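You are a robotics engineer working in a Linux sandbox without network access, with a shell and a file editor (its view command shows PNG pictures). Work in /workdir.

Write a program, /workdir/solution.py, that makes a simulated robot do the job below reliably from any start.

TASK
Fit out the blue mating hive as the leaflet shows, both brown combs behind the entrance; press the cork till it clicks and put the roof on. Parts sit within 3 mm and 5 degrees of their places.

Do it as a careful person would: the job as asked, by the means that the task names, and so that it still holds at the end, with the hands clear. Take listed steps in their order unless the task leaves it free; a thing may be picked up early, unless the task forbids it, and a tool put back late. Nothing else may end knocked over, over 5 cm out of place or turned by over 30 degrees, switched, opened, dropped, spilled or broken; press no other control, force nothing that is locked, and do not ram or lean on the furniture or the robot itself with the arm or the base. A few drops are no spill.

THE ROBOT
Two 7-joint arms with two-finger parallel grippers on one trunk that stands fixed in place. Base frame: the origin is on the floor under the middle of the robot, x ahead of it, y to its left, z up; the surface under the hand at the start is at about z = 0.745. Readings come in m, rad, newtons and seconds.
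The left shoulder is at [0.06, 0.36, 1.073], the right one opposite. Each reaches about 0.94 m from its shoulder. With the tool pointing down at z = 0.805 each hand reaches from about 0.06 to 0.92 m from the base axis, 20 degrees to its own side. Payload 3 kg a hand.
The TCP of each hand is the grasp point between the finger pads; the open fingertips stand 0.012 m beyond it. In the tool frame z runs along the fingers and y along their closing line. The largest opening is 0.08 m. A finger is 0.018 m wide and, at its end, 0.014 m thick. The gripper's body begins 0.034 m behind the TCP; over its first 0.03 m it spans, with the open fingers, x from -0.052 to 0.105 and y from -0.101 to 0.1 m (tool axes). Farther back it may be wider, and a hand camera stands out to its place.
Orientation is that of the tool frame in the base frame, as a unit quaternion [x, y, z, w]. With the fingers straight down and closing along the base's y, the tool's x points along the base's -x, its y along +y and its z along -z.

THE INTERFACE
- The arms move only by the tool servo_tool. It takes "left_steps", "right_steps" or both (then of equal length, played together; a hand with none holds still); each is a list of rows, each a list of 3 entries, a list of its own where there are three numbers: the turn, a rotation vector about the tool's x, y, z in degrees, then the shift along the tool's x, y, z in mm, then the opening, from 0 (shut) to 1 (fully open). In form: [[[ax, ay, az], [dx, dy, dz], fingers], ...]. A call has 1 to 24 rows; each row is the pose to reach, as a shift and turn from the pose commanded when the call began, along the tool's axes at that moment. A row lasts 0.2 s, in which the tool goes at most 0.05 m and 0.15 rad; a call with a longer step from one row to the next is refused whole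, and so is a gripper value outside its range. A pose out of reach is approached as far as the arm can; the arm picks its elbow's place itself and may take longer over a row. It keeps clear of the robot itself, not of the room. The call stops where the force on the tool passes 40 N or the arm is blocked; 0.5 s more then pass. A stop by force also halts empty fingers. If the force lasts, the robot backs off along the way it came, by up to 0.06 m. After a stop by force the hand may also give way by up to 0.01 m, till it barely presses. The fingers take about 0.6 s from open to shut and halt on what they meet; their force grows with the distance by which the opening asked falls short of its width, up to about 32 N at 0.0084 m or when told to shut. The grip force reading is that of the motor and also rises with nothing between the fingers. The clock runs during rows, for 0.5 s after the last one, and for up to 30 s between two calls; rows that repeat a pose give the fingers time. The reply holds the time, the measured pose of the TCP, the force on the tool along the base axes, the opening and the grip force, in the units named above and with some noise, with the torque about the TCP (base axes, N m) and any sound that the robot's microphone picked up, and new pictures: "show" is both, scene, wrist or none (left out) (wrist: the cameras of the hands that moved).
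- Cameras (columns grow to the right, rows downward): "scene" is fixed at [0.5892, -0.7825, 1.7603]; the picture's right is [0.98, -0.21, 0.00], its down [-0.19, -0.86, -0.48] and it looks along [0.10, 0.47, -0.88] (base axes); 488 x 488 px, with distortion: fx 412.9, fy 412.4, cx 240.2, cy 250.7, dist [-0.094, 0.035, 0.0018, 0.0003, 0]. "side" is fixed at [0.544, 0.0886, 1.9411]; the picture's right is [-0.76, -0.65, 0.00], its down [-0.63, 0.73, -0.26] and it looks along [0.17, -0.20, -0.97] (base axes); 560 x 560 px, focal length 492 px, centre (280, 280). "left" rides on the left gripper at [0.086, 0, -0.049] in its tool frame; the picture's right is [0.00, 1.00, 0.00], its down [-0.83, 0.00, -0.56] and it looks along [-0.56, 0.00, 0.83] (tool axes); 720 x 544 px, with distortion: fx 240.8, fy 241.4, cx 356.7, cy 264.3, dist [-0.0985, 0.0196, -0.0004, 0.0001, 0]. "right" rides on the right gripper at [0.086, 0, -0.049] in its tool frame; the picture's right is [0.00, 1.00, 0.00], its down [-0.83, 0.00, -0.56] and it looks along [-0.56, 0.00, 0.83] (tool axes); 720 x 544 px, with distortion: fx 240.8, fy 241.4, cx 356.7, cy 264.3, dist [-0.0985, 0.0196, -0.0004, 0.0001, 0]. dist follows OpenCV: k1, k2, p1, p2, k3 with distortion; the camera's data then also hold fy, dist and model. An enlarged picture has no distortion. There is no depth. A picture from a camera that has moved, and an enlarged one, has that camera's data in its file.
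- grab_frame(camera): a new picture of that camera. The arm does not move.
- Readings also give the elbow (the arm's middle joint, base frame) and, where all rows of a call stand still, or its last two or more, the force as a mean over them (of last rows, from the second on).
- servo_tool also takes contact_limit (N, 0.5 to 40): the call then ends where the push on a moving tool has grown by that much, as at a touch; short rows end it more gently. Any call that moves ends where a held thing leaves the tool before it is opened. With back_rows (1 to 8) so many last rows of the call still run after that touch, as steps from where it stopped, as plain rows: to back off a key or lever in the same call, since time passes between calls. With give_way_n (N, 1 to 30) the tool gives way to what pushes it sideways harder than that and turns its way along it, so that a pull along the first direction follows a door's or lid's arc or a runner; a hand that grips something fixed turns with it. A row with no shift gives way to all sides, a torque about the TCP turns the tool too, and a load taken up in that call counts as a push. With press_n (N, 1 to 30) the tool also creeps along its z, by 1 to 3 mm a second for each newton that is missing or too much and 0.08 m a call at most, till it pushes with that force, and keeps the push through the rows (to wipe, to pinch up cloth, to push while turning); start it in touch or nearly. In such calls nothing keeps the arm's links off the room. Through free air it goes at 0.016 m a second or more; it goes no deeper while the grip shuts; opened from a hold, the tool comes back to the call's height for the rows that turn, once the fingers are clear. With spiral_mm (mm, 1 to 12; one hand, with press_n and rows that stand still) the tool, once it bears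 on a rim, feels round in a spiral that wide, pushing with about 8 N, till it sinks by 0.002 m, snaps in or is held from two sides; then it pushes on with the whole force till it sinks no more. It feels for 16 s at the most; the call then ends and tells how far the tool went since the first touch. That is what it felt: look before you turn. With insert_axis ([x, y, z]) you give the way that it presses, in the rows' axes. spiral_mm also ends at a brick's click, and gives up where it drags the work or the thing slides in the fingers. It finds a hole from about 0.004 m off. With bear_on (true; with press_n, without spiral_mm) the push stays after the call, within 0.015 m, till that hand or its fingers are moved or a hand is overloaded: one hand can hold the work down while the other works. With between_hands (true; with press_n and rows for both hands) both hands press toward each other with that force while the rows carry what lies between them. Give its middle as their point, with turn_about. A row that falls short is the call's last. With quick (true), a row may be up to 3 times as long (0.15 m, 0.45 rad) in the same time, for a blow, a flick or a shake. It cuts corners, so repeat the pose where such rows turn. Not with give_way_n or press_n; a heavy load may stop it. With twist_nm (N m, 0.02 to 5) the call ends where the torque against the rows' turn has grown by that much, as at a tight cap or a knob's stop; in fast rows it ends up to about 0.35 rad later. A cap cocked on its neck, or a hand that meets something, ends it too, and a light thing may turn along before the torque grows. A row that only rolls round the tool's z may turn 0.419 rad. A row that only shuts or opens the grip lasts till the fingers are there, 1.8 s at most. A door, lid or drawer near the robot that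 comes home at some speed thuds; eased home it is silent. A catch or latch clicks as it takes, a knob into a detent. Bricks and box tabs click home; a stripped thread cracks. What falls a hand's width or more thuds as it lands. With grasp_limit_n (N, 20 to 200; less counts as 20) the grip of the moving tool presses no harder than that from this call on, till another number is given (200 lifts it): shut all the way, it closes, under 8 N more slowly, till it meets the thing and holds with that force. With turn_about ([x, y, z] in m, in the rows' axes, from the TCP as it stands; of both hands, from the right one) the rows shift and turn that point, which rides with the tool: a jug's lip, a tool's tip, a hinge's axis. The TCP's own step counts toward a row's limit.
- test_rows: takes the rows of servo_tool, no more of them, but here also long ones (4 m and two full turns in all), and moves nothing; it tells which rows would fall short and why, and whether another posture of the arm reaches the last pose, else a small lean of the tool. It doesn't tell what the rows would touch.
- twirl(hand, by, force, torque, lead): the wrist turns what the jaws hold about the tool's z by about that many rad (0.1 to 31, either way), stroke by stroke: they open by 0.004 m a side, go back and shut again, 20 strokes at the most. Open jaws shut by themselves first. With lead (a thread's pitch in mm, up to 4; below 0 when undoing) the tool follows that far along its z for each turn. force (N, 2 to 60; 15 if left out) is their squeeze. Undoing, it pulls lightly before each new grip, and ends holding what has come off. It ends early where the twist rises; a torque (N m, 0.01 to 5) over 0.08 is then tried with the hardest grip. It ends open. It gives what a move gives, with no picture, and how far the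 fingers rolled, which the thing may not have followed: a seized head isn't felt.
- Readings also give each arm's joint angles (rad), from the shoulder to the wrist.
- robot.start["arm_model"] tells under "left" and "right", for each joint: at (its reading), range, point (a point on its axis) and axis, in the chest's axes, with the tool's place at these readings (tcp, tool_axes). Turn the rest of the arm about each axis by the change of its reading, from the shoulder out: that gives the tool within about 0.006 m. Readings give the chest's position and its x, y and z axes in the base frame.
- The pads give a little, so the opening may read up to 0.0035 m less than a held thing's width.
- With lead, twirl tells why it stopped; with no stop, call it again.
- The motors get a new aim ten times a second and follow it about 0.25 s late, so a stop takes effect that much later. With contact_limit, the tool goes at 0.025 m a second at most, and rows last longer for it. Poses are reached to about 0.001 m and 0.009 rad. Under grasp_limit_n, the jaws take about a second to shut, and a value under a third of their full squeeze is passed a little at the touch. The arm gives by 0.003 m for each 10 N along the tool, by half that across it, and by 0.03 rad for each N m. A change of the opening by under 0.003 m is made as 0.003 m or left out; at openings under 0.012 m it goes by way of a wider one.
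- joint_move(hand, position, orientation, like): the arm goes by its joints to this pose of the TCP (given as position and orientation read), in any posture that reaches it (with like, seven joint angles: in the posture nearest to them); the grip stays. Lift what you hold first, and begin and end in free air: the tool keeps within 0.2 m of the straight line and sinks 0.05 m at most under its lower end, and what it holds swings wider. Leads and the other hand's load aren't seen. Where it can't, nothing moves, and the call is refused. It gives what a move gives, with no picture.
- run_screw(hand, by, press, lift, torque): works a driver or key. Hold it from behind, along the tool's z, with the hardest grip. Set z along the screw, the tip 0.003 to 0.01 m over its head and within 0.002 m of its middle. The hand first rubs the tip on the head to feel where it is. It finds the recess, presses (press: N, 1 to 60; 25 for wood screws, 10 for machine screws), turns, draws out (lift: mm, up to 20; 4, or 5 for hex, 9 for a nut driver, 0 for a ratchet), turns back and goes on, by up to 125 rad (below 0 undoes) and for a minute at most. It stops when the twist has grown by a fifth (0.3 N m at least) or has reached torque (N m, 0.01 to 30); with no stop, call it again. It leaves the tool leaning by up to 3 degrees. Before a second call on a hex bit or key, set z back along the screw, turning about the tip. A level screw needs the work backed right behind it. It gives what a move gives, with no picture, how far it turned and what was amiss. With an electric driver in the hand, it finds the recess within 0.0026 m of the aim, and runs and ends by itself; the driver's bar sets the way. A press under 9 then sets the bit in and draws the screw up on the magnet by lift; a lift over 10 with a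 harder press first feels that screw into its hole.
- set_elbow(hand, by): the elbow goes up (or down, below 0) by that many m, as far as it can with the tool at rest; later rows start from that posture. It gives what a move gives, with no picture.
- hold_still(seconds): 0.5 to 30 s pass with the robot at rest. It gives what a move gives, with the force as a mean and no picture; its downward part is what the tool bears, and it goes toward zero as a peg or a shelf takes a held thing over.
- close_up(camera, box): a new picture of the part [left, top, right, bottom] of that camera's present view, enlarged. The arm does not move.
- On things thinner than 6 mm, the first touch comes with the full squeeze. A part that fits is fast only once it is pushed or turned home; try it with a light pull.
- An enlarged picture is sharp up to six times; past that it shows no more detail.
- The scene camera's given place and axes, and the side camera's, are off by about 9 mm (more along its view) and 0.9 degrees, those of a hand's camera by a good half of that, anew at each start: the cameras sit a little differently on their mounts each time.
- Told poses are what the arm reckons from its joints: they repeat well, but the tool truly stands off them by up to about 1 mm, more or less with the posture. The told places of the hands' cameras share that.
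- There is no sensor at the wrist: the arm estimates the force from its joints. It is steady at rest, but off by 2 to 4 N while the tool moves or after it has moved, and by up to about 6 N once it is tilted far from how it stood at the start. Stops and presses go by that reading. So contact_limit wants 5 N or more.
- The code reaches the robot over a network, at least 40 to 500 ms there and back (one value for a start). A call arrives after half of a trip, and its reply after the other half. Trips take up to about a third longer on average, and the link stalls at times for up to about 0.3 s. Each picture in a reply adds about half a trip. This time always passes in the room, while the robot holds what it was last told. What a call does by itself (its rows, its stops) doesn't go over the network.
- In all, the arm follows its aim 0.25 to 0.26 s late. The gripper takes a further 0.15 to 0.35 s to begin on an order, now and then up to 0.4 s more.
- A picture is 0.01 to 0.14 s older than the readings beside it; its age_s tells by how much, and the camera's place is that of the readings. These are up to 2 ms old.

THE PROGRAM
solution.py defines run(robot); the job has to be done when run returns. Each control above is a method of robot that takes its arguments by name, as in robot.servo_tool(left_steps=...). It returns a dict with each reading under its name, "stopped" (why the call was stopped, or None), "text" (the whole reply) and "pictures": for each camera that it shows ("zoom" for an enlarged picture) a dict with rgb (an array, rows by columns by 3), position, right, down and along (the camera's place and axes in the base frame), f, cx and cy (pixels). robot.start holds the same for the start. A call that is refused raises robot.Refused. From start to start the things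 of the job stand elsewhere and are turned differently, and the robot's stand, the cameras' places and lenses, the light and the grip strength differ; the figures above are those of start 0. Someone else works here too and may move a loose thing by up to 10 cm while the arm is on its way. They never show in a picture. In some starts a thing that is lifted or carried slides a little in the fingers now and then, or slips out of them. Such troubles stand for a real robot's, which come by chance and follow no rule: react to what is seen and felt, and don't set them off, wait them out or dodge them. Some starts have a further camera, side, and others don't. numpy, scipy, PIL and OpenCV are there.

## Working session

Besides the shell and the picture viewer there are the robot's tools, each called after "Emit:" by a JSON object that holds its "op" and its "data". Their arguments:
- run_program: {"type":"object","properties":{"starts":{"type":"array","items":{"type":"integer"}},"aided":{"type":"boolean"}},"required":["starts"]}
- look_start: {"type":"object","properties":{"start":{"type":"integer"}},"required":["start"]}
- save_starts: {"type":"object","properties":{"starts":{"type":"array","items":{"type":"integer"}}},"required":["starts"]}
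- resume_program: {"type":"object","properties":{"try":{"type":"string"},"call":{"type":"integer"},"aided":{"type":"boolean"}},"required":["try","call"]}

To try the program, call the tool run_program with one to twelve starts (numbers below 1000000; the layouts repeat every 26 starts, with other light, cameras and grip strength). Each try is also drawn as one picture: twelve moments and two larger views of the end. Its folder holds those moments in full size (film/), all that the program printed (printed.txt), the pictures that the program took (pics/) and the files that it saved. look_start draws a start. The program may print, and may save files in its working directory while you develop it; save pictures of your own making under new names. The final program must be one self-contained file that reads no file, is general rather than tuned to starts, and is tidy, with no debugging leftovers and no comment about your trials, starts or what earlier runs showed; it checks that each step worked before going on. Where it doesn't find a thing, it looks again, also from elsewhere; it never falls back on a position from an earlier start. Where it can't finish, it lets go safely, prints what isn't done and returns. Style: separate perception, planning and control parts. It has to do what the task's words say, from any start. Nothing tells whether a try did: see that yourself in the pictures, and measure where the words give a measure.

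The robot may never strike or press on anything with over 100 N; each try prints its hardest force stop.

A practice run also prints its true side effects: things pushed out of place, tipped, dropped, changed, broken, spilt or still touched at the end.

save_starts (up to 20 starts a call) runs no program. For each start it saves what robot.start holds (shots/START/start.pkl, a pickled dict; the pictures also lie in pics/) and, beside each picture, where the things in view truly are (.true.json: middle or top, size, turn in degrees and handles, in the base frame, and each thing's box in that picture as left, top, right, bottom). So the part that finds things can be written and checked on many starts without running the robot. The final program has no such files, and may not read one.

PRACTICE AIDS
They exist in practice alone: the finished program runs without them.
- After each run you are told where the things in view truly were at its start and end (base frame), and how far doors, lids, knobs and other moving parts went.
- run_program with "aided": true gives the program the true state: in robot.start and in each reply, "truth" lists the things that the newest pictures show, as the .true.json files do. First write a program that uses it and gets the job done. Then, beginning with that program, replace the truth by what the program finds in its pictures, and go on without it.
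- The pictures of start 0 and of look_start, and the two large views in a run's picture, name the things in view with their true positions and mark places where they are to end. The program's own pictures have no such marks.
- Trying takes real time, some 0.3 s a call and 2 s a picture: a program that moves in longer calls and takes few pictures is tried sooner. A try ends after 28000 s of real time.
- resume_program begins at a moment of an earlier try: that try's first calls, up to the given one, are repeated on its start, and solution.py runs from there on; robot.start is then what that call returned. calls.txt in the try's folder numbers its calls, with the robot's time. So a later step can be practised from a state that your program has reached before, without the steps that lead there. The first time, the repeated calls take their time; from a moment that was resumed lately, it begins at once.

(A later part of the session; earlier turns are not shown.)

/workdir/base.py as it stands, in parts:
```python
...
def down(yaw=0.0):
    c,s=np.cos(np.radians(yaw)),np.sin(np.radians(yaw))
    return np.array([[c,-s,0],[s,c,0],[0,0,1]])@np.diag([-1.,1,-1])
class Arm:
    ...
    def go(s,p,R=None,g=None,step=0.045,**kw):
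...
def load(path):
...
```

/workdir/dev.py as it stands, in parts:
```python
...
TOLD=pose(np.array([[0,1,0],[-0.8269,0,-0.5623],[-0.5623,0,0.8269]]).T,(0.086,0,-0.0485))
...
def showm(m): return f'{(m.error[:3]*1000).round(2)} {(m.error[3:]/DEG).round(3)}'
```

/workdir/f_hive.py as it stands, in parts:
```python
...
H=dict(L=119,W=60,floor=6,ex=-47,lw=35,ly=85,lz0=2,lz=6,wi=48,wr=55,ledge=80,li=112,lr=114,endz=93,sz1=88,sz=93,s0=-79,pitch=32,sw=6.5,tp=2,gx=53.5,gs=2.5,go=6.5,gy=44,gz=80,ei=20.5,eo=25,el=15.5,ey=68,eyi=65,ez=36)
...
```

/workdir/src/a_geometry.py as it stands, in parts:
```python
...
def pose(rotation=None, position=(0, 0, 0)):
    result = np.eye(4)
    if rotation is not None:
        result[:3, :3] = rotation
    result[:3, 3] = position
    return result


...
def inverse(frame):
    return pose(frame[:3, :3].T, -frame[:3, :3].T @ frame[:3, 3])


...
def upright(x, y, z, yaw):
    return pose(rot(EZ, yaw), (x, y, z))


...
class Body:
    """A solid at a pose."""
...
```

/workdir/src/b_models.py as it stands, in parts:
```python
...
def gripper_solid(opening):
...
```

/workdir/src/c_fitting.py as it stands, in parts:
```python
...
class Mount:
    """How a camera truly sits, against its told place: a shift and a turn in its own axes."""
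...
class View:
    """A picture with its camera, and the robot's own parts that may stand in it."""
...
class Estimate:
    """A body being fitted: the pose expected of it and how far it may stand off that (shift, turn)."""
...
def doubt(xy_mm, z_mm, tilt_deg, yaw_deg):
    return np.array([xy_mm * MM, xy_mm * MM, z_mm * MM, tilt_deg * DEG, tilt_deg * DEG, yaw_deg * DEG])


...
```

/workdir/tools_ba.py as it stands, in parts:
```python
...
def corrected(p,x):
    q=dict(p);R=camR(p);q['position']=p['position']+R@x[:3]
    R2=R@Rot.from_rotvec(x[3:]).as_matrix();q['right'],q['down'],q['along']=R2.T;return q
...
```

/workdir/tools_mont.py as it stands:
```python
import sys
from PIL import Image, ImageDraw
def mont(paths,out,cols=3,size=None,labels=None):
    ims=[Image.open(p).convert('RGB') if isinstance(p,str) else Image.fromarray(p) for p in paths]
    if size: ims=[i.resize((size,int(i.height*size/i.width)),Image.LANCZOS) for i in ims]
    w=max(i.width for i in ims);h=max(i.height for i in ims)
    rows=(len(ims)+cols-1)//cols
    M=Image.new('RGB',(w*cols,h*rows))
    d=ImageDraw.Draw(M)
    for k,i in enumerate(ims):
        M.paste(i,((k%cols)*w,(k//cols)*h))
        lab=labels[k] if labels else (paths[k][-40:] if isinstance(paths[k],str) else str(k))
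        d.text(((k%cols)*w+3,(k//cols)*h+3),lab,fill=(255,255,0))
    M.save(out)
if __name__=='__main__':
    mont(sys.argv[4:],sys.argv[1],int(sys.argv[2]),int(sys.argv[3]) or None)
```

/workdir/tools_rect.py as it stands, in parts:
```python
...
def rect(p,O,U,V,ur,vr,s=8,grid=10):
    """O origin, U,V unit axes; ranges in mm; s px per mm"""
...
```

View /workdir/v/m.png

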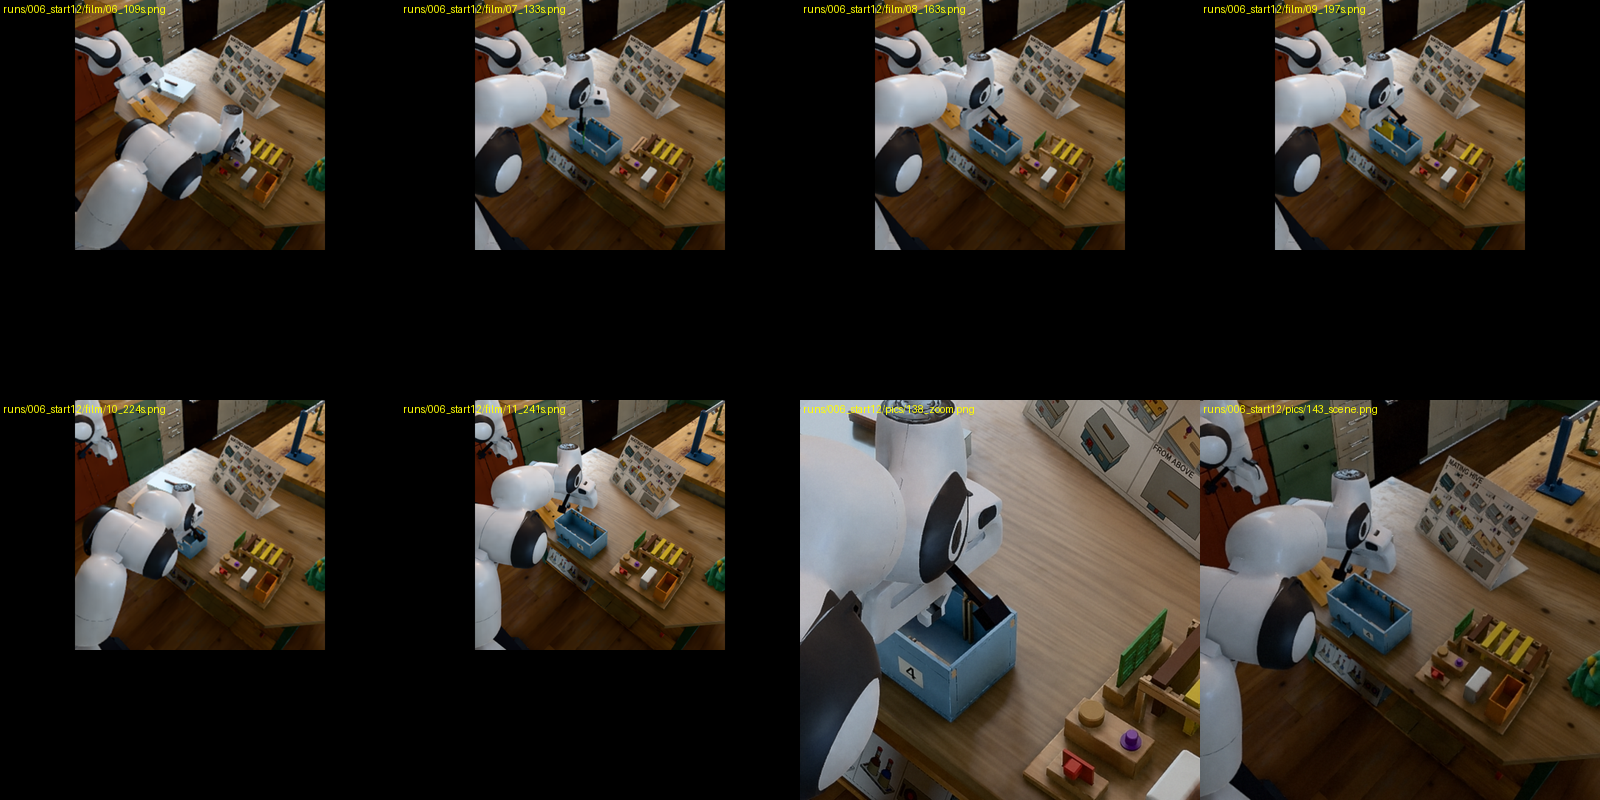

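```bash
cd /workdir; (cat base.py; cat <<'EOF'
def brief(r,h): return (r['time_s'],r[h+'_position'],r[h+'_ft_force'],r[h+'_wrist_torque'],r[h+'_width'],r[h+'_finger_force'],r['stopped'] and r['stopped'][:60])
def hive(robot):
    r=robot.grab_frame(camera='right')
    t=[t for t in r['truth'] if t['name']=='mating hive body'][0];print(t)
    y=np.radians(t['yaw']);ey=np.array([-np.sin(y),np.cos(y),0])
    return np.array(t['centre'])+ey*0.0125+[0,0,0.05],ey,t['yaw']
def run(robot):
    L=Arm(robot,'left');R=Arm(robot,'right')
    def cam():
        z=robot.close_up(camera='right',box=[200,150,520,450])['pictures']['zoom'];return z
    R.go([0.6,-0.3,1.0])
    for k in range(3):
        r=R.go([0.6+0.02*k,-0.3+0.03*k,1.0],down(20*k));print(brief(r,'right'),r['right_orientation'])
        for j in range(3):
            r=robot.hold_still(seconds=0.5);print('  ',brief(r,'right'),r['right_orientation'])
        z=cam();Rm=Rot.from_quat(r['right_orientation']).as_matrix();print(Rm.T@(z['position']-r['right_position'])*1000,Rm.T@z['along'])
        for j in range(3):
            r=robot.servo_tool(right_steps=[[[0,0,0],[0,0,0],1]]);print('  still row',brief(r,'right'),r['right_orientation'])
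    for k in range(2):
        c,ey,yaw=hive(robot);R.go(c-ey*0.0575+[0,0,0.04],down(yaw+180),0.5)
    r=R.go(R.p*[1,1,0]+[0,0,0.843],contact_limit=10);r=R.go(R.p,g=0);print('hive',brief(r,'right'))
    r=R.go(R.p+[0,0,0.01]);r=robot.hold_still(seconds=0.6);print(brief(r,'right'))
    r=R.go(R.p+[0,0,0.03]);r=robot.hold_still(seconds=0.6);print(brief(r,'right'))
    hive(robot)
    r=R.go(R.p+[0.04,-0.06,0],down(20),step=0.01);print(brief(r,'right'))
    hive(robot)
    r=R.go([R.p[0],R.p[1],0.843],contact_limit=8);print(brief(r,'right'))
    R.go(R.p,g=0.5);R.go(R.p+[0,0,0.15],show='scene')
    print(robot.test_rows(right_steps=[[[0,0,0],[-400,0,0],1]]))
EOF
) > solution.py
```

```text
(no output)
```

Emit:
{"op": "run_program", "data": {"starts": [12], "aided": true}}

```text
start 12: the program ran to its end; ended at 62 s after 42 calls; force stops 0; side effects: none; picture: runs/007_start12/film.png
truly, at the start (base frame, m): mating hive body middle [0.698, -0.155, 0.795], turned -91.0 degrees; yellow foundation frame middle [0.833, -0.424, 0.804], turned -88.0 degrees; brown comb frame middle [0.838, -0.553, 0.804], turned -88.0 degrees; brown comb frame middle [0.832, -0.381, 0.804], turned -88.0 degrees; yellow foundation frame middle [0.835, -0.467, 0.804], turned -88.0 degrees; yellow foundation frame middle [0.837, -0.51, 0.804], turned -88.0 degrees; queen excluder middle [0.83, -0.328, 0.799], turned -88.0 degrees; hive feeder middle [0.701, -0.548, 0.799], turned -88.0 degrees; bee fondant middle [0.698, -0.468, 0.79], turned -88.0 degrees; entrance gate middle [0.649, -0.367, 0.782], turned -88.0 degrees; inner cover middle [0.709, 0.182, 0.767], turned 79.0 degrees; queen cell holder middle [0.722, -0.392, 0.784], turned -88.0 degrees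; hive roof middle [0.925, 0.226, 0.788], turned 100.0 degrees; feed hole cork middle [0.72, -0.337, 0.794], turned -88.0 degrees
truly, at the end (base frame, m): mating hive body middle [0.706, -0.256, 0.801], turned -160.0 degrees; yellow foundation frame middle [0.811, -0.446, 0.804], turned -79.0 degrees; brown comb frame middle [0.834, -0.572, 0.804], turned -79.0 degrees; brown comb frame middle [0.803, -0.404, 0.804], turned -79.0 degrees; yellow foundation frame middle [0.819, -0.488, 0.804], turned -79.0 degrees; yellow foundation frame middle [0.827, -0.53, 0.804], turned -79.0 degrees; queen excluder middle [0.793, -0.353, 0.799], turned -79.0 degrees; hive feeder middle [0.698, -0.588, 0.799], turned -80.0 degrees; bee fondant middle [0.683, -0.509, 0.79], turned -80.0 degrees; entrance gate middle [0.62, -0.416, 0.782], turned -79.0 degrees; inner cover middle [0.709, 0.182, 0.767], turned 79.0 degrees; queen cell holder middle [0.696, -0.431, 0.784], turned -80.0 degrees; hive roof middle [0.925, 0.226, 0.788], turned 100.0 degrees; feed hole cork middle [0.685, -0.376, 0.794], turned -23.0 degrees; frame board middle [0.75, -0.477, 0.79], turned -79.0 degrees
e arm is stretched; short by 0.253 m and 0.0 rad; no clear posture reaches the last pose from here)', 'right hand would fall short': 'row 1 (row 1: the arm is stretched; short by 0.253 m and 0.0 rad; no clear posture reaches the last pose from here)', 'truth': [{'name': 'mating hive body', 'centre': [0.706, -0.256, 0.801], 'size': [0.238, 0.145, 0.1], 'yaw': -160.0, 'tilt': 4, 'foot_top_z': [0.745, 0.857]}, {'name': 'yellow foundation frame', 'centre': [0.811, -0.446, 0.804], 'size': [0.018, 0.107, 0.078], 'yaw': -79.0, 'tilt': 0, 'foot_top_z': [0.765, 0.843]}, {'name': 'brown comb frame', 'centre':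 [0.834, -0.572, 0.804], 'size': [0.018, 0.107, 0.078], 'yaw': -79.0, 'tilt': 0, 'foot_top_z': [0.765, 0.843]}, {'name': 'brown comb frame', 'centre': [0.803, -0.404, 0.804], 'size': [0.018, 0.107, 0.078], 'yaw': -79.0, 'tilt': 0, 'foot_top_z': [0.765, 0.843]}, {'name': 'yellow foundation frame', 'centre': [0.819, -0.488, 0.804], 'size': [0.018, 0.107, 0.078], 'yaw': -79.0, 'tilt': 0, 'foot_top_z': [0.765, 0.843]}, {'name': 'yellow foundation frame', 'centre': [0.827, -0.53, 0.804], 'size': [0.018, 0.107, 0.078], 'yaw': -79.0, 'tilt': 0, 'foot_top_z': [0.765, 0.843]}, {'name': 'queen excluder', 'centre': [0.793, -0.353, 0.799], 'size': [0.004, 0.094, 0.084], 'yaw': -79.0, 'tilt': 2, 'foot_top_z': [0.757, 0.841]}, {'name': 'hive feeder', 'centre': [0.698, -0.588, 0.799], 'size': [0.05, 0.093, 0.084], 'yaw': -80.0, 'tilt': 0, 'foot_top_z': [0.757, 0.841]}, {'name': 'bee fondant', 'centre': [0.683, -0.509, 0.79], 'size': [0.036, 0.078, 0.066], 'yaw': -80.0, 'tilt': 0, 'foot_top_z': [0.757, 0.823]}, {'name': 'entrance gate', 'centre': [0.62, -0.416, 0.782], 'size': [0.04, 0.021, 0.052], 'yaw': -79.0, 'tilt': 5, 'foot_top_z': [0.756, 0.809]}, {'name': 'inner cover', 'centre': [0.709, 0.182, 0.767], 'size': [0.226, 0.107, 0.02], 'yaw': 79.0, 'tilt': 7, 'foot_top_z': [0.745, 0.788]}, {'name': 'queen cell holder', 'centre': [0.696, -0.431, 0.784], 'size': [0.024, 0.023, 0.047], 'yaw': -80.0, 'tilt': 0, 'foot_top_z': [0.761, 0.808]}, {'name': 'hive roof', 'centre': [0.925, 0.226, 0.788], 'size': [0.256, 0.138, 0.063], 'yaw': 100.0, 'tilt': 0, 'foot_top_z': [0.757, 0.82]}, {'name': 'feed hole cork', 'centre': [0.685, -0.376, 0.794], 'size': [0.03, 0.029, 0.026], 'yaw': -23.0, 'tilt': 0, 'foot_top_z': [0.781, 0.806]}, {'name': 'frame board', 'centre': [0.75, -0.477, 0.79], 'size':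 [0.28, 0.27, 0.09], 'yaw': -79.0, 'tilt': 0, 'foot_top_z': [0.745, 0.835]}], 'pictures': {}}
```

```bash
cd /workdir; cat runs/007_start12/printed.txt | cut -c1-420 | head -36
```

```text
(5.9, [0.6004, -0.2996, 1.0001], [2.0, 0.1, 0.9], [-0.13, 0.22, 0.25], 0.0801, 0.1, None) [0.001, 1.0, 0.001, 0.0]
   (7.5, [0.6003, -0.2996, 1.0], [2.0, 0.0, 0.7], [-0.11, 0.2, 0.26], 0.0801, 0.0, None) [0.001, 1.0, 0.0, 0.0]
   (9.0, [0.6003, -0.2996, 1.0], [2.0, 0.2, 0.8], [-0.12, 0.2, 0.26], 0.0801, 0.0, None) [0.001, 1.0, 0.001, 0.0]
   (10.5, [0.6003, -0.2996, 1.0], [2.0, 0.1, 0.7], [-0.11, 0.21, 0.27], 0.0801, 0.1, None) [0.001, 1.0, 0.001, 0.0]
[ 86.2995244   -0.27559905 -48.5004756 ] [-0.56090133 -0.000934    0.82789867]
  still row (12.4, [0.6003, -0.2996, 1.0], [2.0, 0.2, 0.7], [-0.13, 0.2, 0.26], 0.0801, 0.0, None) [0.001, 1.0, 0.001, 0.0]
  still row (13.6, [0.6003, -0.2996, 1.0], [1.9, 0.1, 0.8], [-0.13, 0.18, 0.26], 0.0801, 0.2, None) [0.001, 1.0, 0.001, 0.0]
  still row (14.8, [0.6003, -0.2996, 1.0], [2.0, 0.1, 0.8], [-0.13, 0.2, 0.27], 0.0801, 0.0, None) [0.001, 1.0, 0.001, 0.0]
(16.4, [0.6191, -0.2699, 1.0002], [1.1, 0.7, -0.2], [-0.07, 0.1, 0.31], 0.0801, 0.1, None) [-0.176, 0.984, 0.0, -0.002]
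   (17.9, [0.6191, -0.2702, 1.0001], [1.2, 1.0, 0.0], [-0.13, 0.1, 0.29], 0.0801, 0.1, None) [-0.174, 0.985, 0.0, -0.001]
   (19.4, [0.6191, -0.2702, 1.0001], [1.1, 0.9, 0.0], [-0.11, 0.1, 0.29], 0.0801, 0.1, None) [-0.174, 0.985, 0.0, -0.001]
   (20.9, [0.6191, -0.2702, 1.0001], [1.3, 0.9, 0.0], [-0.12, 0.11, 0.29], 0.0801, 0.1, None) [-0.174, 0.985, 0.0, -0.001]
[ 8.64280319e+01 -6.21567973e-03 -4.82299208e+01] [-5.61569082e-01  7.34192635e-04  8.27496174e-01]
  still row (22.8, [0.6191, -0.2702, 1.0001], [1.2, 1.0, 0.0], [-0.13, 0.1, 0.3], 0.0801, 0.1, None) [-0.174, 0.985, 0.0, -0.001]
  still row (23.9, [0.6191, -0.2702, 1.0001], [1.2, 0.9, 0.1], [-0.13, 0.09, 0.28], 0.0801, 0.0, None) [-0.174, 0.985, 0.0, -0.001]
  still row (25.1, [0.6191, -0.2702, 1.0001], [1.1, 1.0, 0.1], [-0.12, 0.09, 0.28], 0.0801, 0.0, None) [-0.174, 0.985, 0.0, -0.001]
(26.8, [0.6411, -0.2396, 0.9997], [0.6, 0.1, -0.2], [-0.12, 0.15, 0.29], 0.0801, 0.0, None) [-0.341, 0.94, -0.001, 0.001]
   (28.4, [0.6403, -0.2402, 0.9998], [0.3, 0.3, -0.6], [-0.1, 0.05, 0.26], 0.0801, 0.1, None) [-0.34, 0.94, -0.001, 0.001]
   (29.8, [0.6403, -0.2402, 0.9998], [0.3, 0.2, -0.6], [-0.08, 0.05, 0.26], 0.0801, 0.1, None) [-0.34, 0.94, -0.001, 0.001]
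   (31.2, [0.6403, -0.2402, 0.9998], [0.2, 0.2, -0.6], [-0.09, 0.05, 0.25], 0.0801, 0.1, None) [-0.34, 0.94, -0.001, 0.001]
[ 86.37980128   0.13024273 -48.404266  ] [-5.61730497e-01 -1.98394319e-04  8.27278435e-01]
  still row (33.2, [0.6403, -0.2402, 0.9998], [0.2, 0.2, -0.6], [-0.08, 0.05, 0.25], 0.0801, 0.1, None) [-0.34, 0.94, -0.001, 0.001]
  still row (34.4, [0.6403, -0.2402, 0.9998], [0.2, 0.2, -0.6], [-0.08, 0.05, 0.26], 0.0801, 0.1, None) [-0.34, 0.94, -0.001, 0.001]
  still row (35.6, [0.6403, -0.2402, 0.9998], [0.2, 0.1, -0.6], [-0.07, 0.05, 0.27], 0.0801, 0.1, None) [-0.34, 0.94, -0.001, 0.001]
{'name': 'mating hive body', 'centre': [0.698, -0.155, 0.795], 'size': [0.238, 0.145, 0.1], 'yaw': -91.0, 'tilt': 0, 'foot_top_z': [0.745, 0.845]}
{'name': 'mating hive body', 'centre': [0.698, -0.155, 0.795], 'size': [0.238, 0.145, 0.1], 'yaw': -91.0, 'tilt': 0, 'foot_top_z': [0.745, 0.845]}
hive (45.0, [0.6535, -0.1543, 0.8432], [0.0, -0.1, 1.3], [0.03, 0.04, 0.23], 0.0048, 25.9, None)
(47.8, [0.6535, -0.154, 0.8529], [0.2, 0.5, -4.9], [0.13, 0.26, 0.32], 0.0048, 25.7, None)
(50.5, [0.6537, -0.1543, 0.8828], [0.9, -0.2, -2.5], [0.22, 0.43, 0.33], 0.0048, 25.7, None)
{'name': 'mating hive body', 'centre': [0.698, -0.155, 0.834], 'size': [0.238, 0.145, 0.1], 'yaw': -91.0, 'tilt': 1, 'foot_top_z': [0.783, 0.885]}
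(54.0, [0.6937, -0.2143, 0.8832], [0.2, 1.2, -4.1], [0.04, 0.12, 0.31], 0.0048, 26.3, None)
{'name': 'mating hive body', 'centre': [0.715, -0.254, 0.834], 'size': [0.238, 0.145, 0.1], 'yaw': -160.0, 'tilt': 7, 'foot_top_z': [0.768, 0.9]}
stopped stopped in row 1 (right hand): the force on the tool changed by as much as was asked; the commanded pose now lies on the row's line, as far along as the tool got
(57.6, [0.6934, -0.2133, 0.8497], [1.2, -0.3, 1.2], [-0.21, 0.18, 0.39], 0.0048, 26.4, 'stopped in row 1 (right hand): the force on the tool changed')
{'stopped': None, 'text': 'right hand would fall short: row 1 (row 1: the arm is stretched; short by 0.253 m and 0.0 rad; no clear posture reaches the last pose from here)', 'right hand would fall short': 'row 1 (row 1: the arm is stretched; short by 0.253 m and 0.0 rad; no clear posture reaches the last pose from here)', 'truth': [{'name': 'mating hive body', 'centre': [0.706, -0.256, 0.801], 'size': [0.238, 0.145, 
```

```bash
cd /workdir; cat > f3.py <<'EOF'
from f_hive import *
H.update(W=59.7,floor=8,lw=40,lz0=1.5,lz=7.7,ledge=81.5,li=111.5,lr=114.4,endz=94.5,sz1=90.4,sz=94.5,sw=6.3,gx=52,gs=2.7,go=6.3,gy=42,gz=85.2,ei=21,eo=25.8,el=15,eyi=64.7,ez=39.2)
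log=pickle.load(open('runs/006_start12/log.pkl','rb'))
ml=Mount(5*MM,.6*DEG);mr=Mount(5*MM,.6*DEG);mr.error=np.array([1.6e-3,-2.35e-3,-4.65e-3,*(np.array([.68,-.28,-.54])*DEG)])
hv=Estimate(Body('hive',hive(H),upright(.7095,-.1553,.745,-91.4*DEG)),doubt(.2,0.01,0.01,.05))
def mk(z,m,g=0.08):
    v=View(z,m);v.tool=v.told@inverse(TOLD);v.robot_parts=[Body('gripper',gripper_solid(g),v.tool)];return v
V=[mk(z,ml) for n,r,z in log[:2]]
fit([hv],V,mounts=[ml],reaches_mm=(6,4,3,2,1,.6))
def tool(r): return pose(Rotation.from_quat(r['right_orientation']).as_matrix(),r['right_position'])
if __name__=='__main__':
    print(showm(ml),hv.support)
    from tools_rect import rect,corrected
    ims=[]
    for name,k,ax,ur,vr,s in(('holder',1,1,(-20,20),(-5,52),11),('cork',1,1,(-20,20),(-5,52),11),('brown',1,1,(-20,20),(-5,90),6.6),('brown',0,0,(-60,60),(-5,90),6.6),('excluder',0,0,(-60,60),(-5,90),6.6),('yellow',0,0,(-60,60),(-5,90),6.6)):
        n,r,z=[l for l in log if l[0]==name][k];T=tool(r)
        ims.append(rect(corrected(z,ml.error),T[:3,3],T[:3,ax],T[:3,2],ur,vr,s,grid=5 if s>10 else 10)[:626])
    Image.fromarray(np.vstack([np.pad(np.hstack(ims[:3]),((0,0),(0,1584-sum(i.shape[1] for i in ims[:3])),(0,0))),np.hstack(ims[3:5])])).save('v/m.png')
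EOF
python3 f3.py
```

```text
[-2.06 -0.25 -5.28] [-0.359  0.242 -0.194] 0.37660643
```

View /workdir/v/m.png

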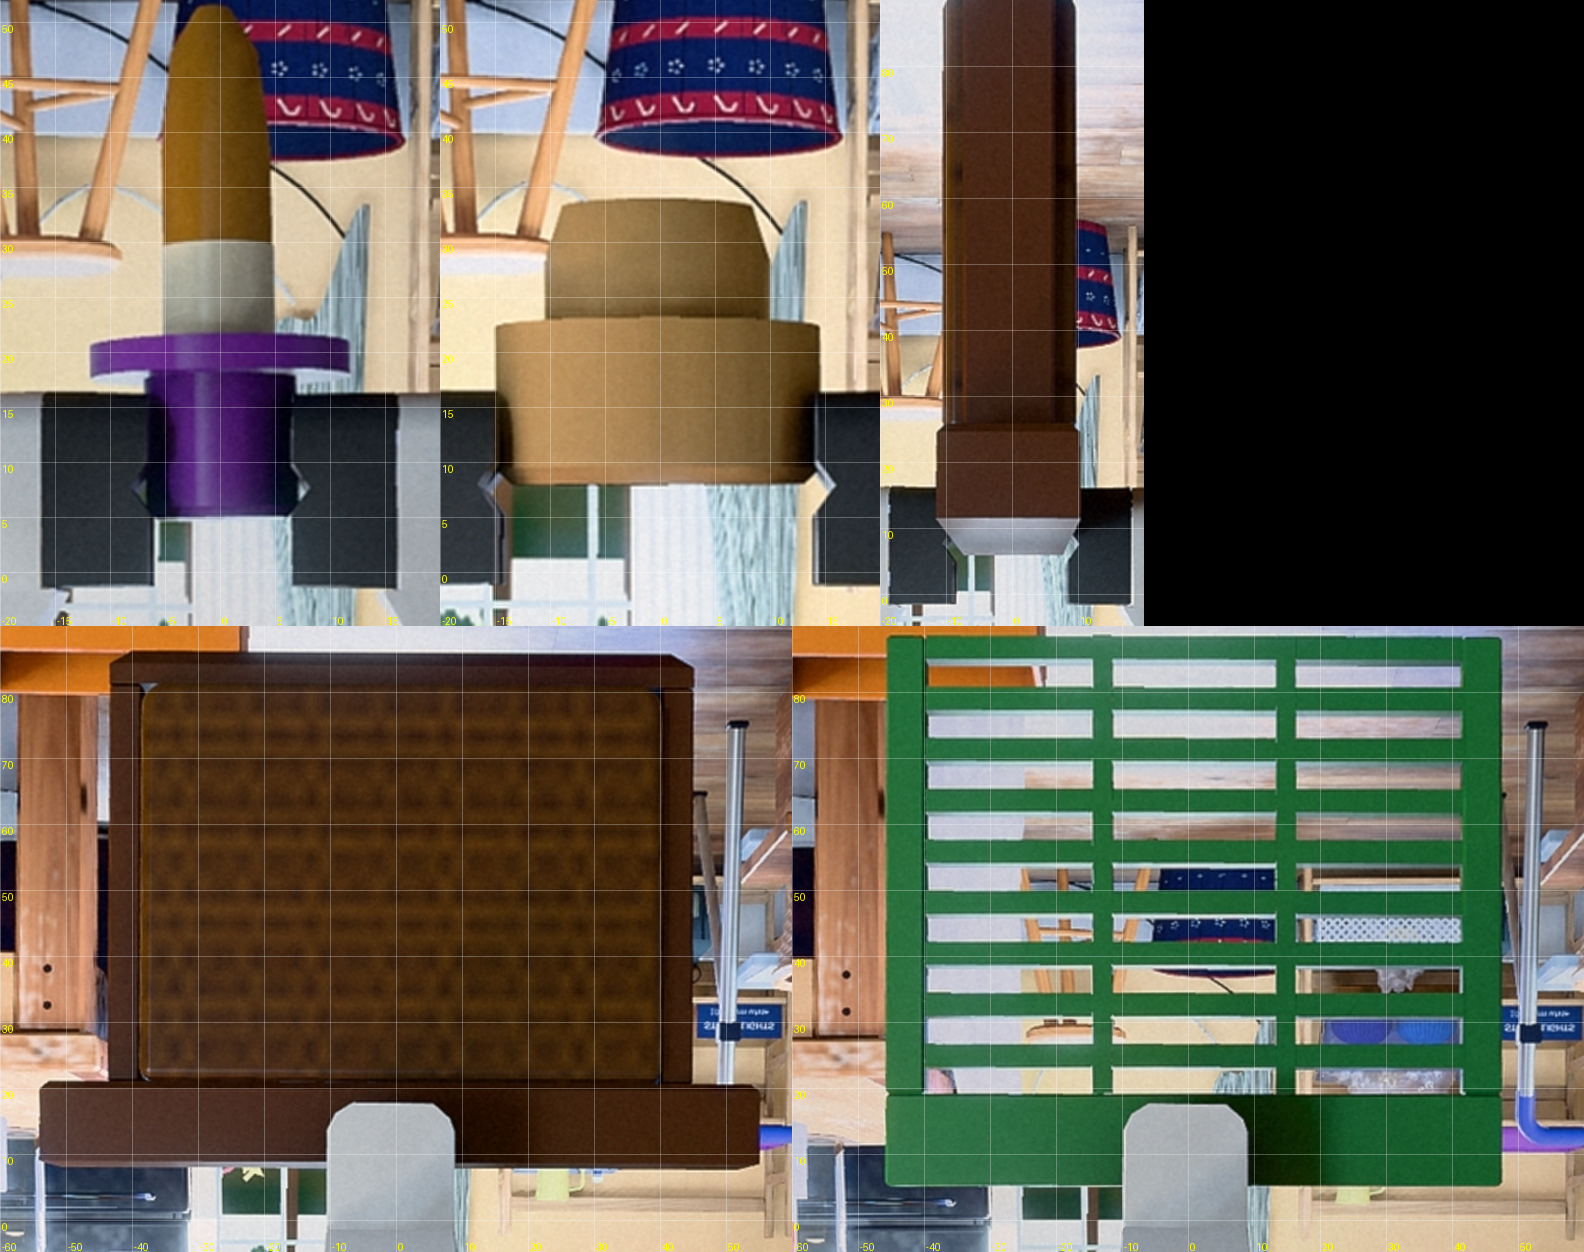

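```bash
cd /workdir && ls && wc -l src/*.py dev.py && cat src/a_geometry.py
```

```text
base.py
dev.py
f2.py
f3.py
f_hive.py
pics
runs
shots
solution.py
src
start0
tools_ba.py
tools_mont.py
tools_rect.py
tools_truth.py
v
  215 src/a_geometry.py
   10 src/b_models.py
  246 src/c_fitting.py
   69 dev.py
  540 total
import itertools
from dataclasses import dataclass, field

import cv2
import numpy as np
from scipy.spatial import ConvexHull
from scipy.spatial.transform import Rotation

# ======================================================================================
# Geometry: rigid poses (4 x 4, metres) and solids made of convex pieces
# ======================================================================================

MM = 0.001
DEG = np.pi / 180
EX, EY, EZ = np.eye(3)


def pose(rotation=None, position=(0, 0, 0)):
    result = np.eye(4)
    if rotation is not None:
        result[:3, :3] = rotation
    result[:3, 3] = position
    return result


def shift(x=0.0, y=0.0, z=0.0):
    return pose(None, (x, y, z))


def rot(axis, angle=1.0):
    return Rotation.from_rotvec(np.asarray(axis, float) * angle).as_matrix()


def rotvec(rotation):
    return Rotation.from_matrix(rotation[:3, :3]).as_rotvec()


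def inverse(frame):
    return pose(frame[:3, :3].T, -frame[:3, :3].T @ frame[:3, 3])


def apply(frame, points):
    return np.asarray(points) @ frame[:3, :3].T + frame[:3, 3]


def moved(frame, offset):
    return pose(frame[:3, :3], frame[:3, 3] + offset)


def unit(vector):
    vector = np.asarray(vector, float)
    return vector / np.maximum(np.linalg.norm(vector, axis=-1, keepdims=True), 1e-12)


def norm(vector):
    return float(np.linalg.norm(vector))


def angle_between(first, second):
    """The angle of the turn that takes one pose's axes into the other's."""
    return float(np.arccos(np.clip((np.sum(first[:3, :3] * second[:3, :3]) - 1) / 2, -1, 1)))


def distance(first, second):
    return norm(first[:3, 3] - second[:3, 3])


def tilt_of(frame):
    return float(np.arccos(np.clip(frame[2, 2], -1, 1)))


def yaw_of(frame):
    return float(np.arctan2(frame[1, 0] - frame[0, 1], frame[0, 0] + frame[1, 1]))


def upright(x, y, z, yaw):
    return pose(rot(EZ, yaw), (x, y, z))


def align(first, second):
    """The smallest rotation that takes one direction into another."""
    first, second = unit(first), unit(second)
    axis = np.cross(first, second)
    if norm(axis) < 1e-9:
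        if first @ second > 0:
            return np.eye(3)
        axis = np.cross(first, EX if abs(first[0]) < 0.9 else EY)
    return rot(unit(axis), np.arccos(np.clip(first @ second, -1, 1)))


def between(first, second, share):
    turn = rotvec(first[:3, :3].T @ second[:3, :3])
    return pose(first[:3, :3] @ rot(turn, share), first[:3, 3] + share * (second[:3, 3] - first[:3, 3]))


class Piece:
    """A convex solid: the hull of points given in millimetres."""

    def __init__(self, points, material):
        self.points = np.asarray(points, float) * MM
        self.material = material
        hull = ConvexHull(self.points)
        planes, face_of = [], []
        for equation in hull.equations:
            same = [k for k, plane in enumerate(planes) if np.abs(plane - equation).max() < 1e-6]
            face_of.append(same[0] if same else len(planes))
            if not same:
                planes.append(equation)
        self.normals, self.offsets = np.array(planes)[:, :3], -np.array(planes)[:, 3]
        edges = [(*np.delete(corners, k), face_of[facet], face_of[other])
                 for facet, corners in enumerate(hull.simplices)
                 for k, other in enumerate(hull.neighbors[facet]) if face_of[facet] < face_of[other]]
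        self.edges = np.array(edges)
        self.centre = (self.points.min(0) + self.points.max(0)) / 2
        self.radius = np.linalg.norm(self.points - self.centre, axis=1).max()


class Solid:
    """A union of convex pieces."""

    def __init__(self, pieces):
        self.pieces = list(pieces)
        self.points = np.vstack([piece.points for piece in self.pieces])
        self.low, self.high = self.points.min(0), self.points.max(0)
        self.centre = (self.low + self.high) / 2
        self.radius = np.linalg.norm(self.points - self.centre, axis=1).max()
        first = np.cumsum([0] + [len(piece.points) for piece in self.pieces])
        self.edge_ends = np.vstack([piece.edges[:, :2] + at for piece, at in zip(self.pieces, first)])
        self.edge_normals = np.vstack([piece.normals[piece.edges[:, 2:]] for piece in self.pieces])
        self.piece_centres = np.array([piece.centre for piece in self.pieces])
        self.piece_radii = np.array([piece.radius for piece in self.pieces])

    def wire(self, spacing):
        """Points along all edges."""
        ends = self.points[self.edge_ends]
        counts = np.ceil(np.linalg.norm(ends[:, 1] - ends[:, 0], axis=1) / spacing).astype(int) + 1
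        points = np.vstack([np.linspace(a, b, n) for (a, b), n in zip(ends, counts)])
        return points[np.unique(np.round(points / (spacing / 3)), axis=0, return_index=True)[1]]

    def gap(self, points, reach):
        """How far the nearest of these points (in the solid's frame) stands off it, up to reach."""
        points = points[np.all((points > self.low - reach) & (points < self.high + reach), axis=1)]
        least = reach
        if len(points):
            low, high = points.min(0) - reach, points.max(0) + reach
            radii = self.piece_radii[:, None]
            near = np.all((self.piece_centres + radii > low) & (self.piece_centres - radii < high), axis=1)
            for piece in itertools.compress(self.pieces, near):
                least = min(least, (points @ piece.normals.T - piece.offsets).max(1).min())
        return least


@dataclass(eq=False)
class Body:
    """A solid at a pose."""
    name: str
    solid: Solid
    pose: np.ndarray

    @property
    def middle(self):
        return apply(self.pose, self.solid.centre)

    @property
    def corners(self):
        return apply(self.pose, self.solid.points)

    def at(self, new_pose):
        return Body(self.name, self.solid, new_pose)


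def cast(origin, directions, bodies):
    """First hits of unit rays: their length, the normal and material there, and the body's index."""
    count = len(directions)
    length, normal = np.full(count, np.inf), np.zeros((count, 3))
    material, owner = np.full(count, "", object), np.full(count, -1)
    for index, body in enumerate(bodies):
        turn = body.pose[:3, :3]
        start, ways = (origin - body.pose[:3, 3]) @ turn, directions @ turn
        offsets = body.solid.piece_centres - start
        passing = (offsets ** 2).sum(1) - (ways @ offsets.T) ** 2 < body.solid.piece_radii ** 2
        for k in np.flatnonzero(passing.any(0)):
            piece, rays = body.solid.pieces[k], np.flatnonzero(passing[:, k])
            slope = ways[rays] @ piece.normals.T
            slope[np.abs(slope) < 1e-12] = 1e-12
            crossing = (piece.offsets - piece.normals @ start) / slope
            entries = np.where(slope < 0, crossing, -np.inf)
            face, entry = entries.argmax(1), entries.max(1)
            hit = (entry < np.where(slope > 0, crossing, np.inf).min(1)) & (entry > 0) & (entry < length[rays])
            rays = rays[hit]
            length[rays], normal[rays] = entry[hit], piece.normals[face[hit]] @ turn.T
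            material[rays], owner[rays] = piece.material, index
    return length, normal, material, owner


def box(xs, ys, zs, material):
    return Piece(list(itertools.product(xs, ys, zs)), material)


def bevelled(xs, ys, zs, bevel, material):
    """A box with all its edges cut off."""
    spans = [sorted(span) for span in (xs, ys, zs)]
    inner = [(low + bevel, high - bevel) for low, high in spans]
    return Piece([point for axis in range(3)
                  for point in itertools.product(*[(spans if k == axis else inner)[k] for k in range(3)])], material)


def prism(profile_xz, ys, material):
    return Piece([(x, y, z) for x, z in profile_xz for y in ys], material)


def turned(profile_rz, material, centre=(0, 0), sides=24):
    angles = np.arange(sides) * 2 * np.pi / sides
    return Piece([(centre[0] + r * np.cos(a), centre[1] + r * np.sin(a), z)
                  for r, z in profile_rz for a in angles], material)
```

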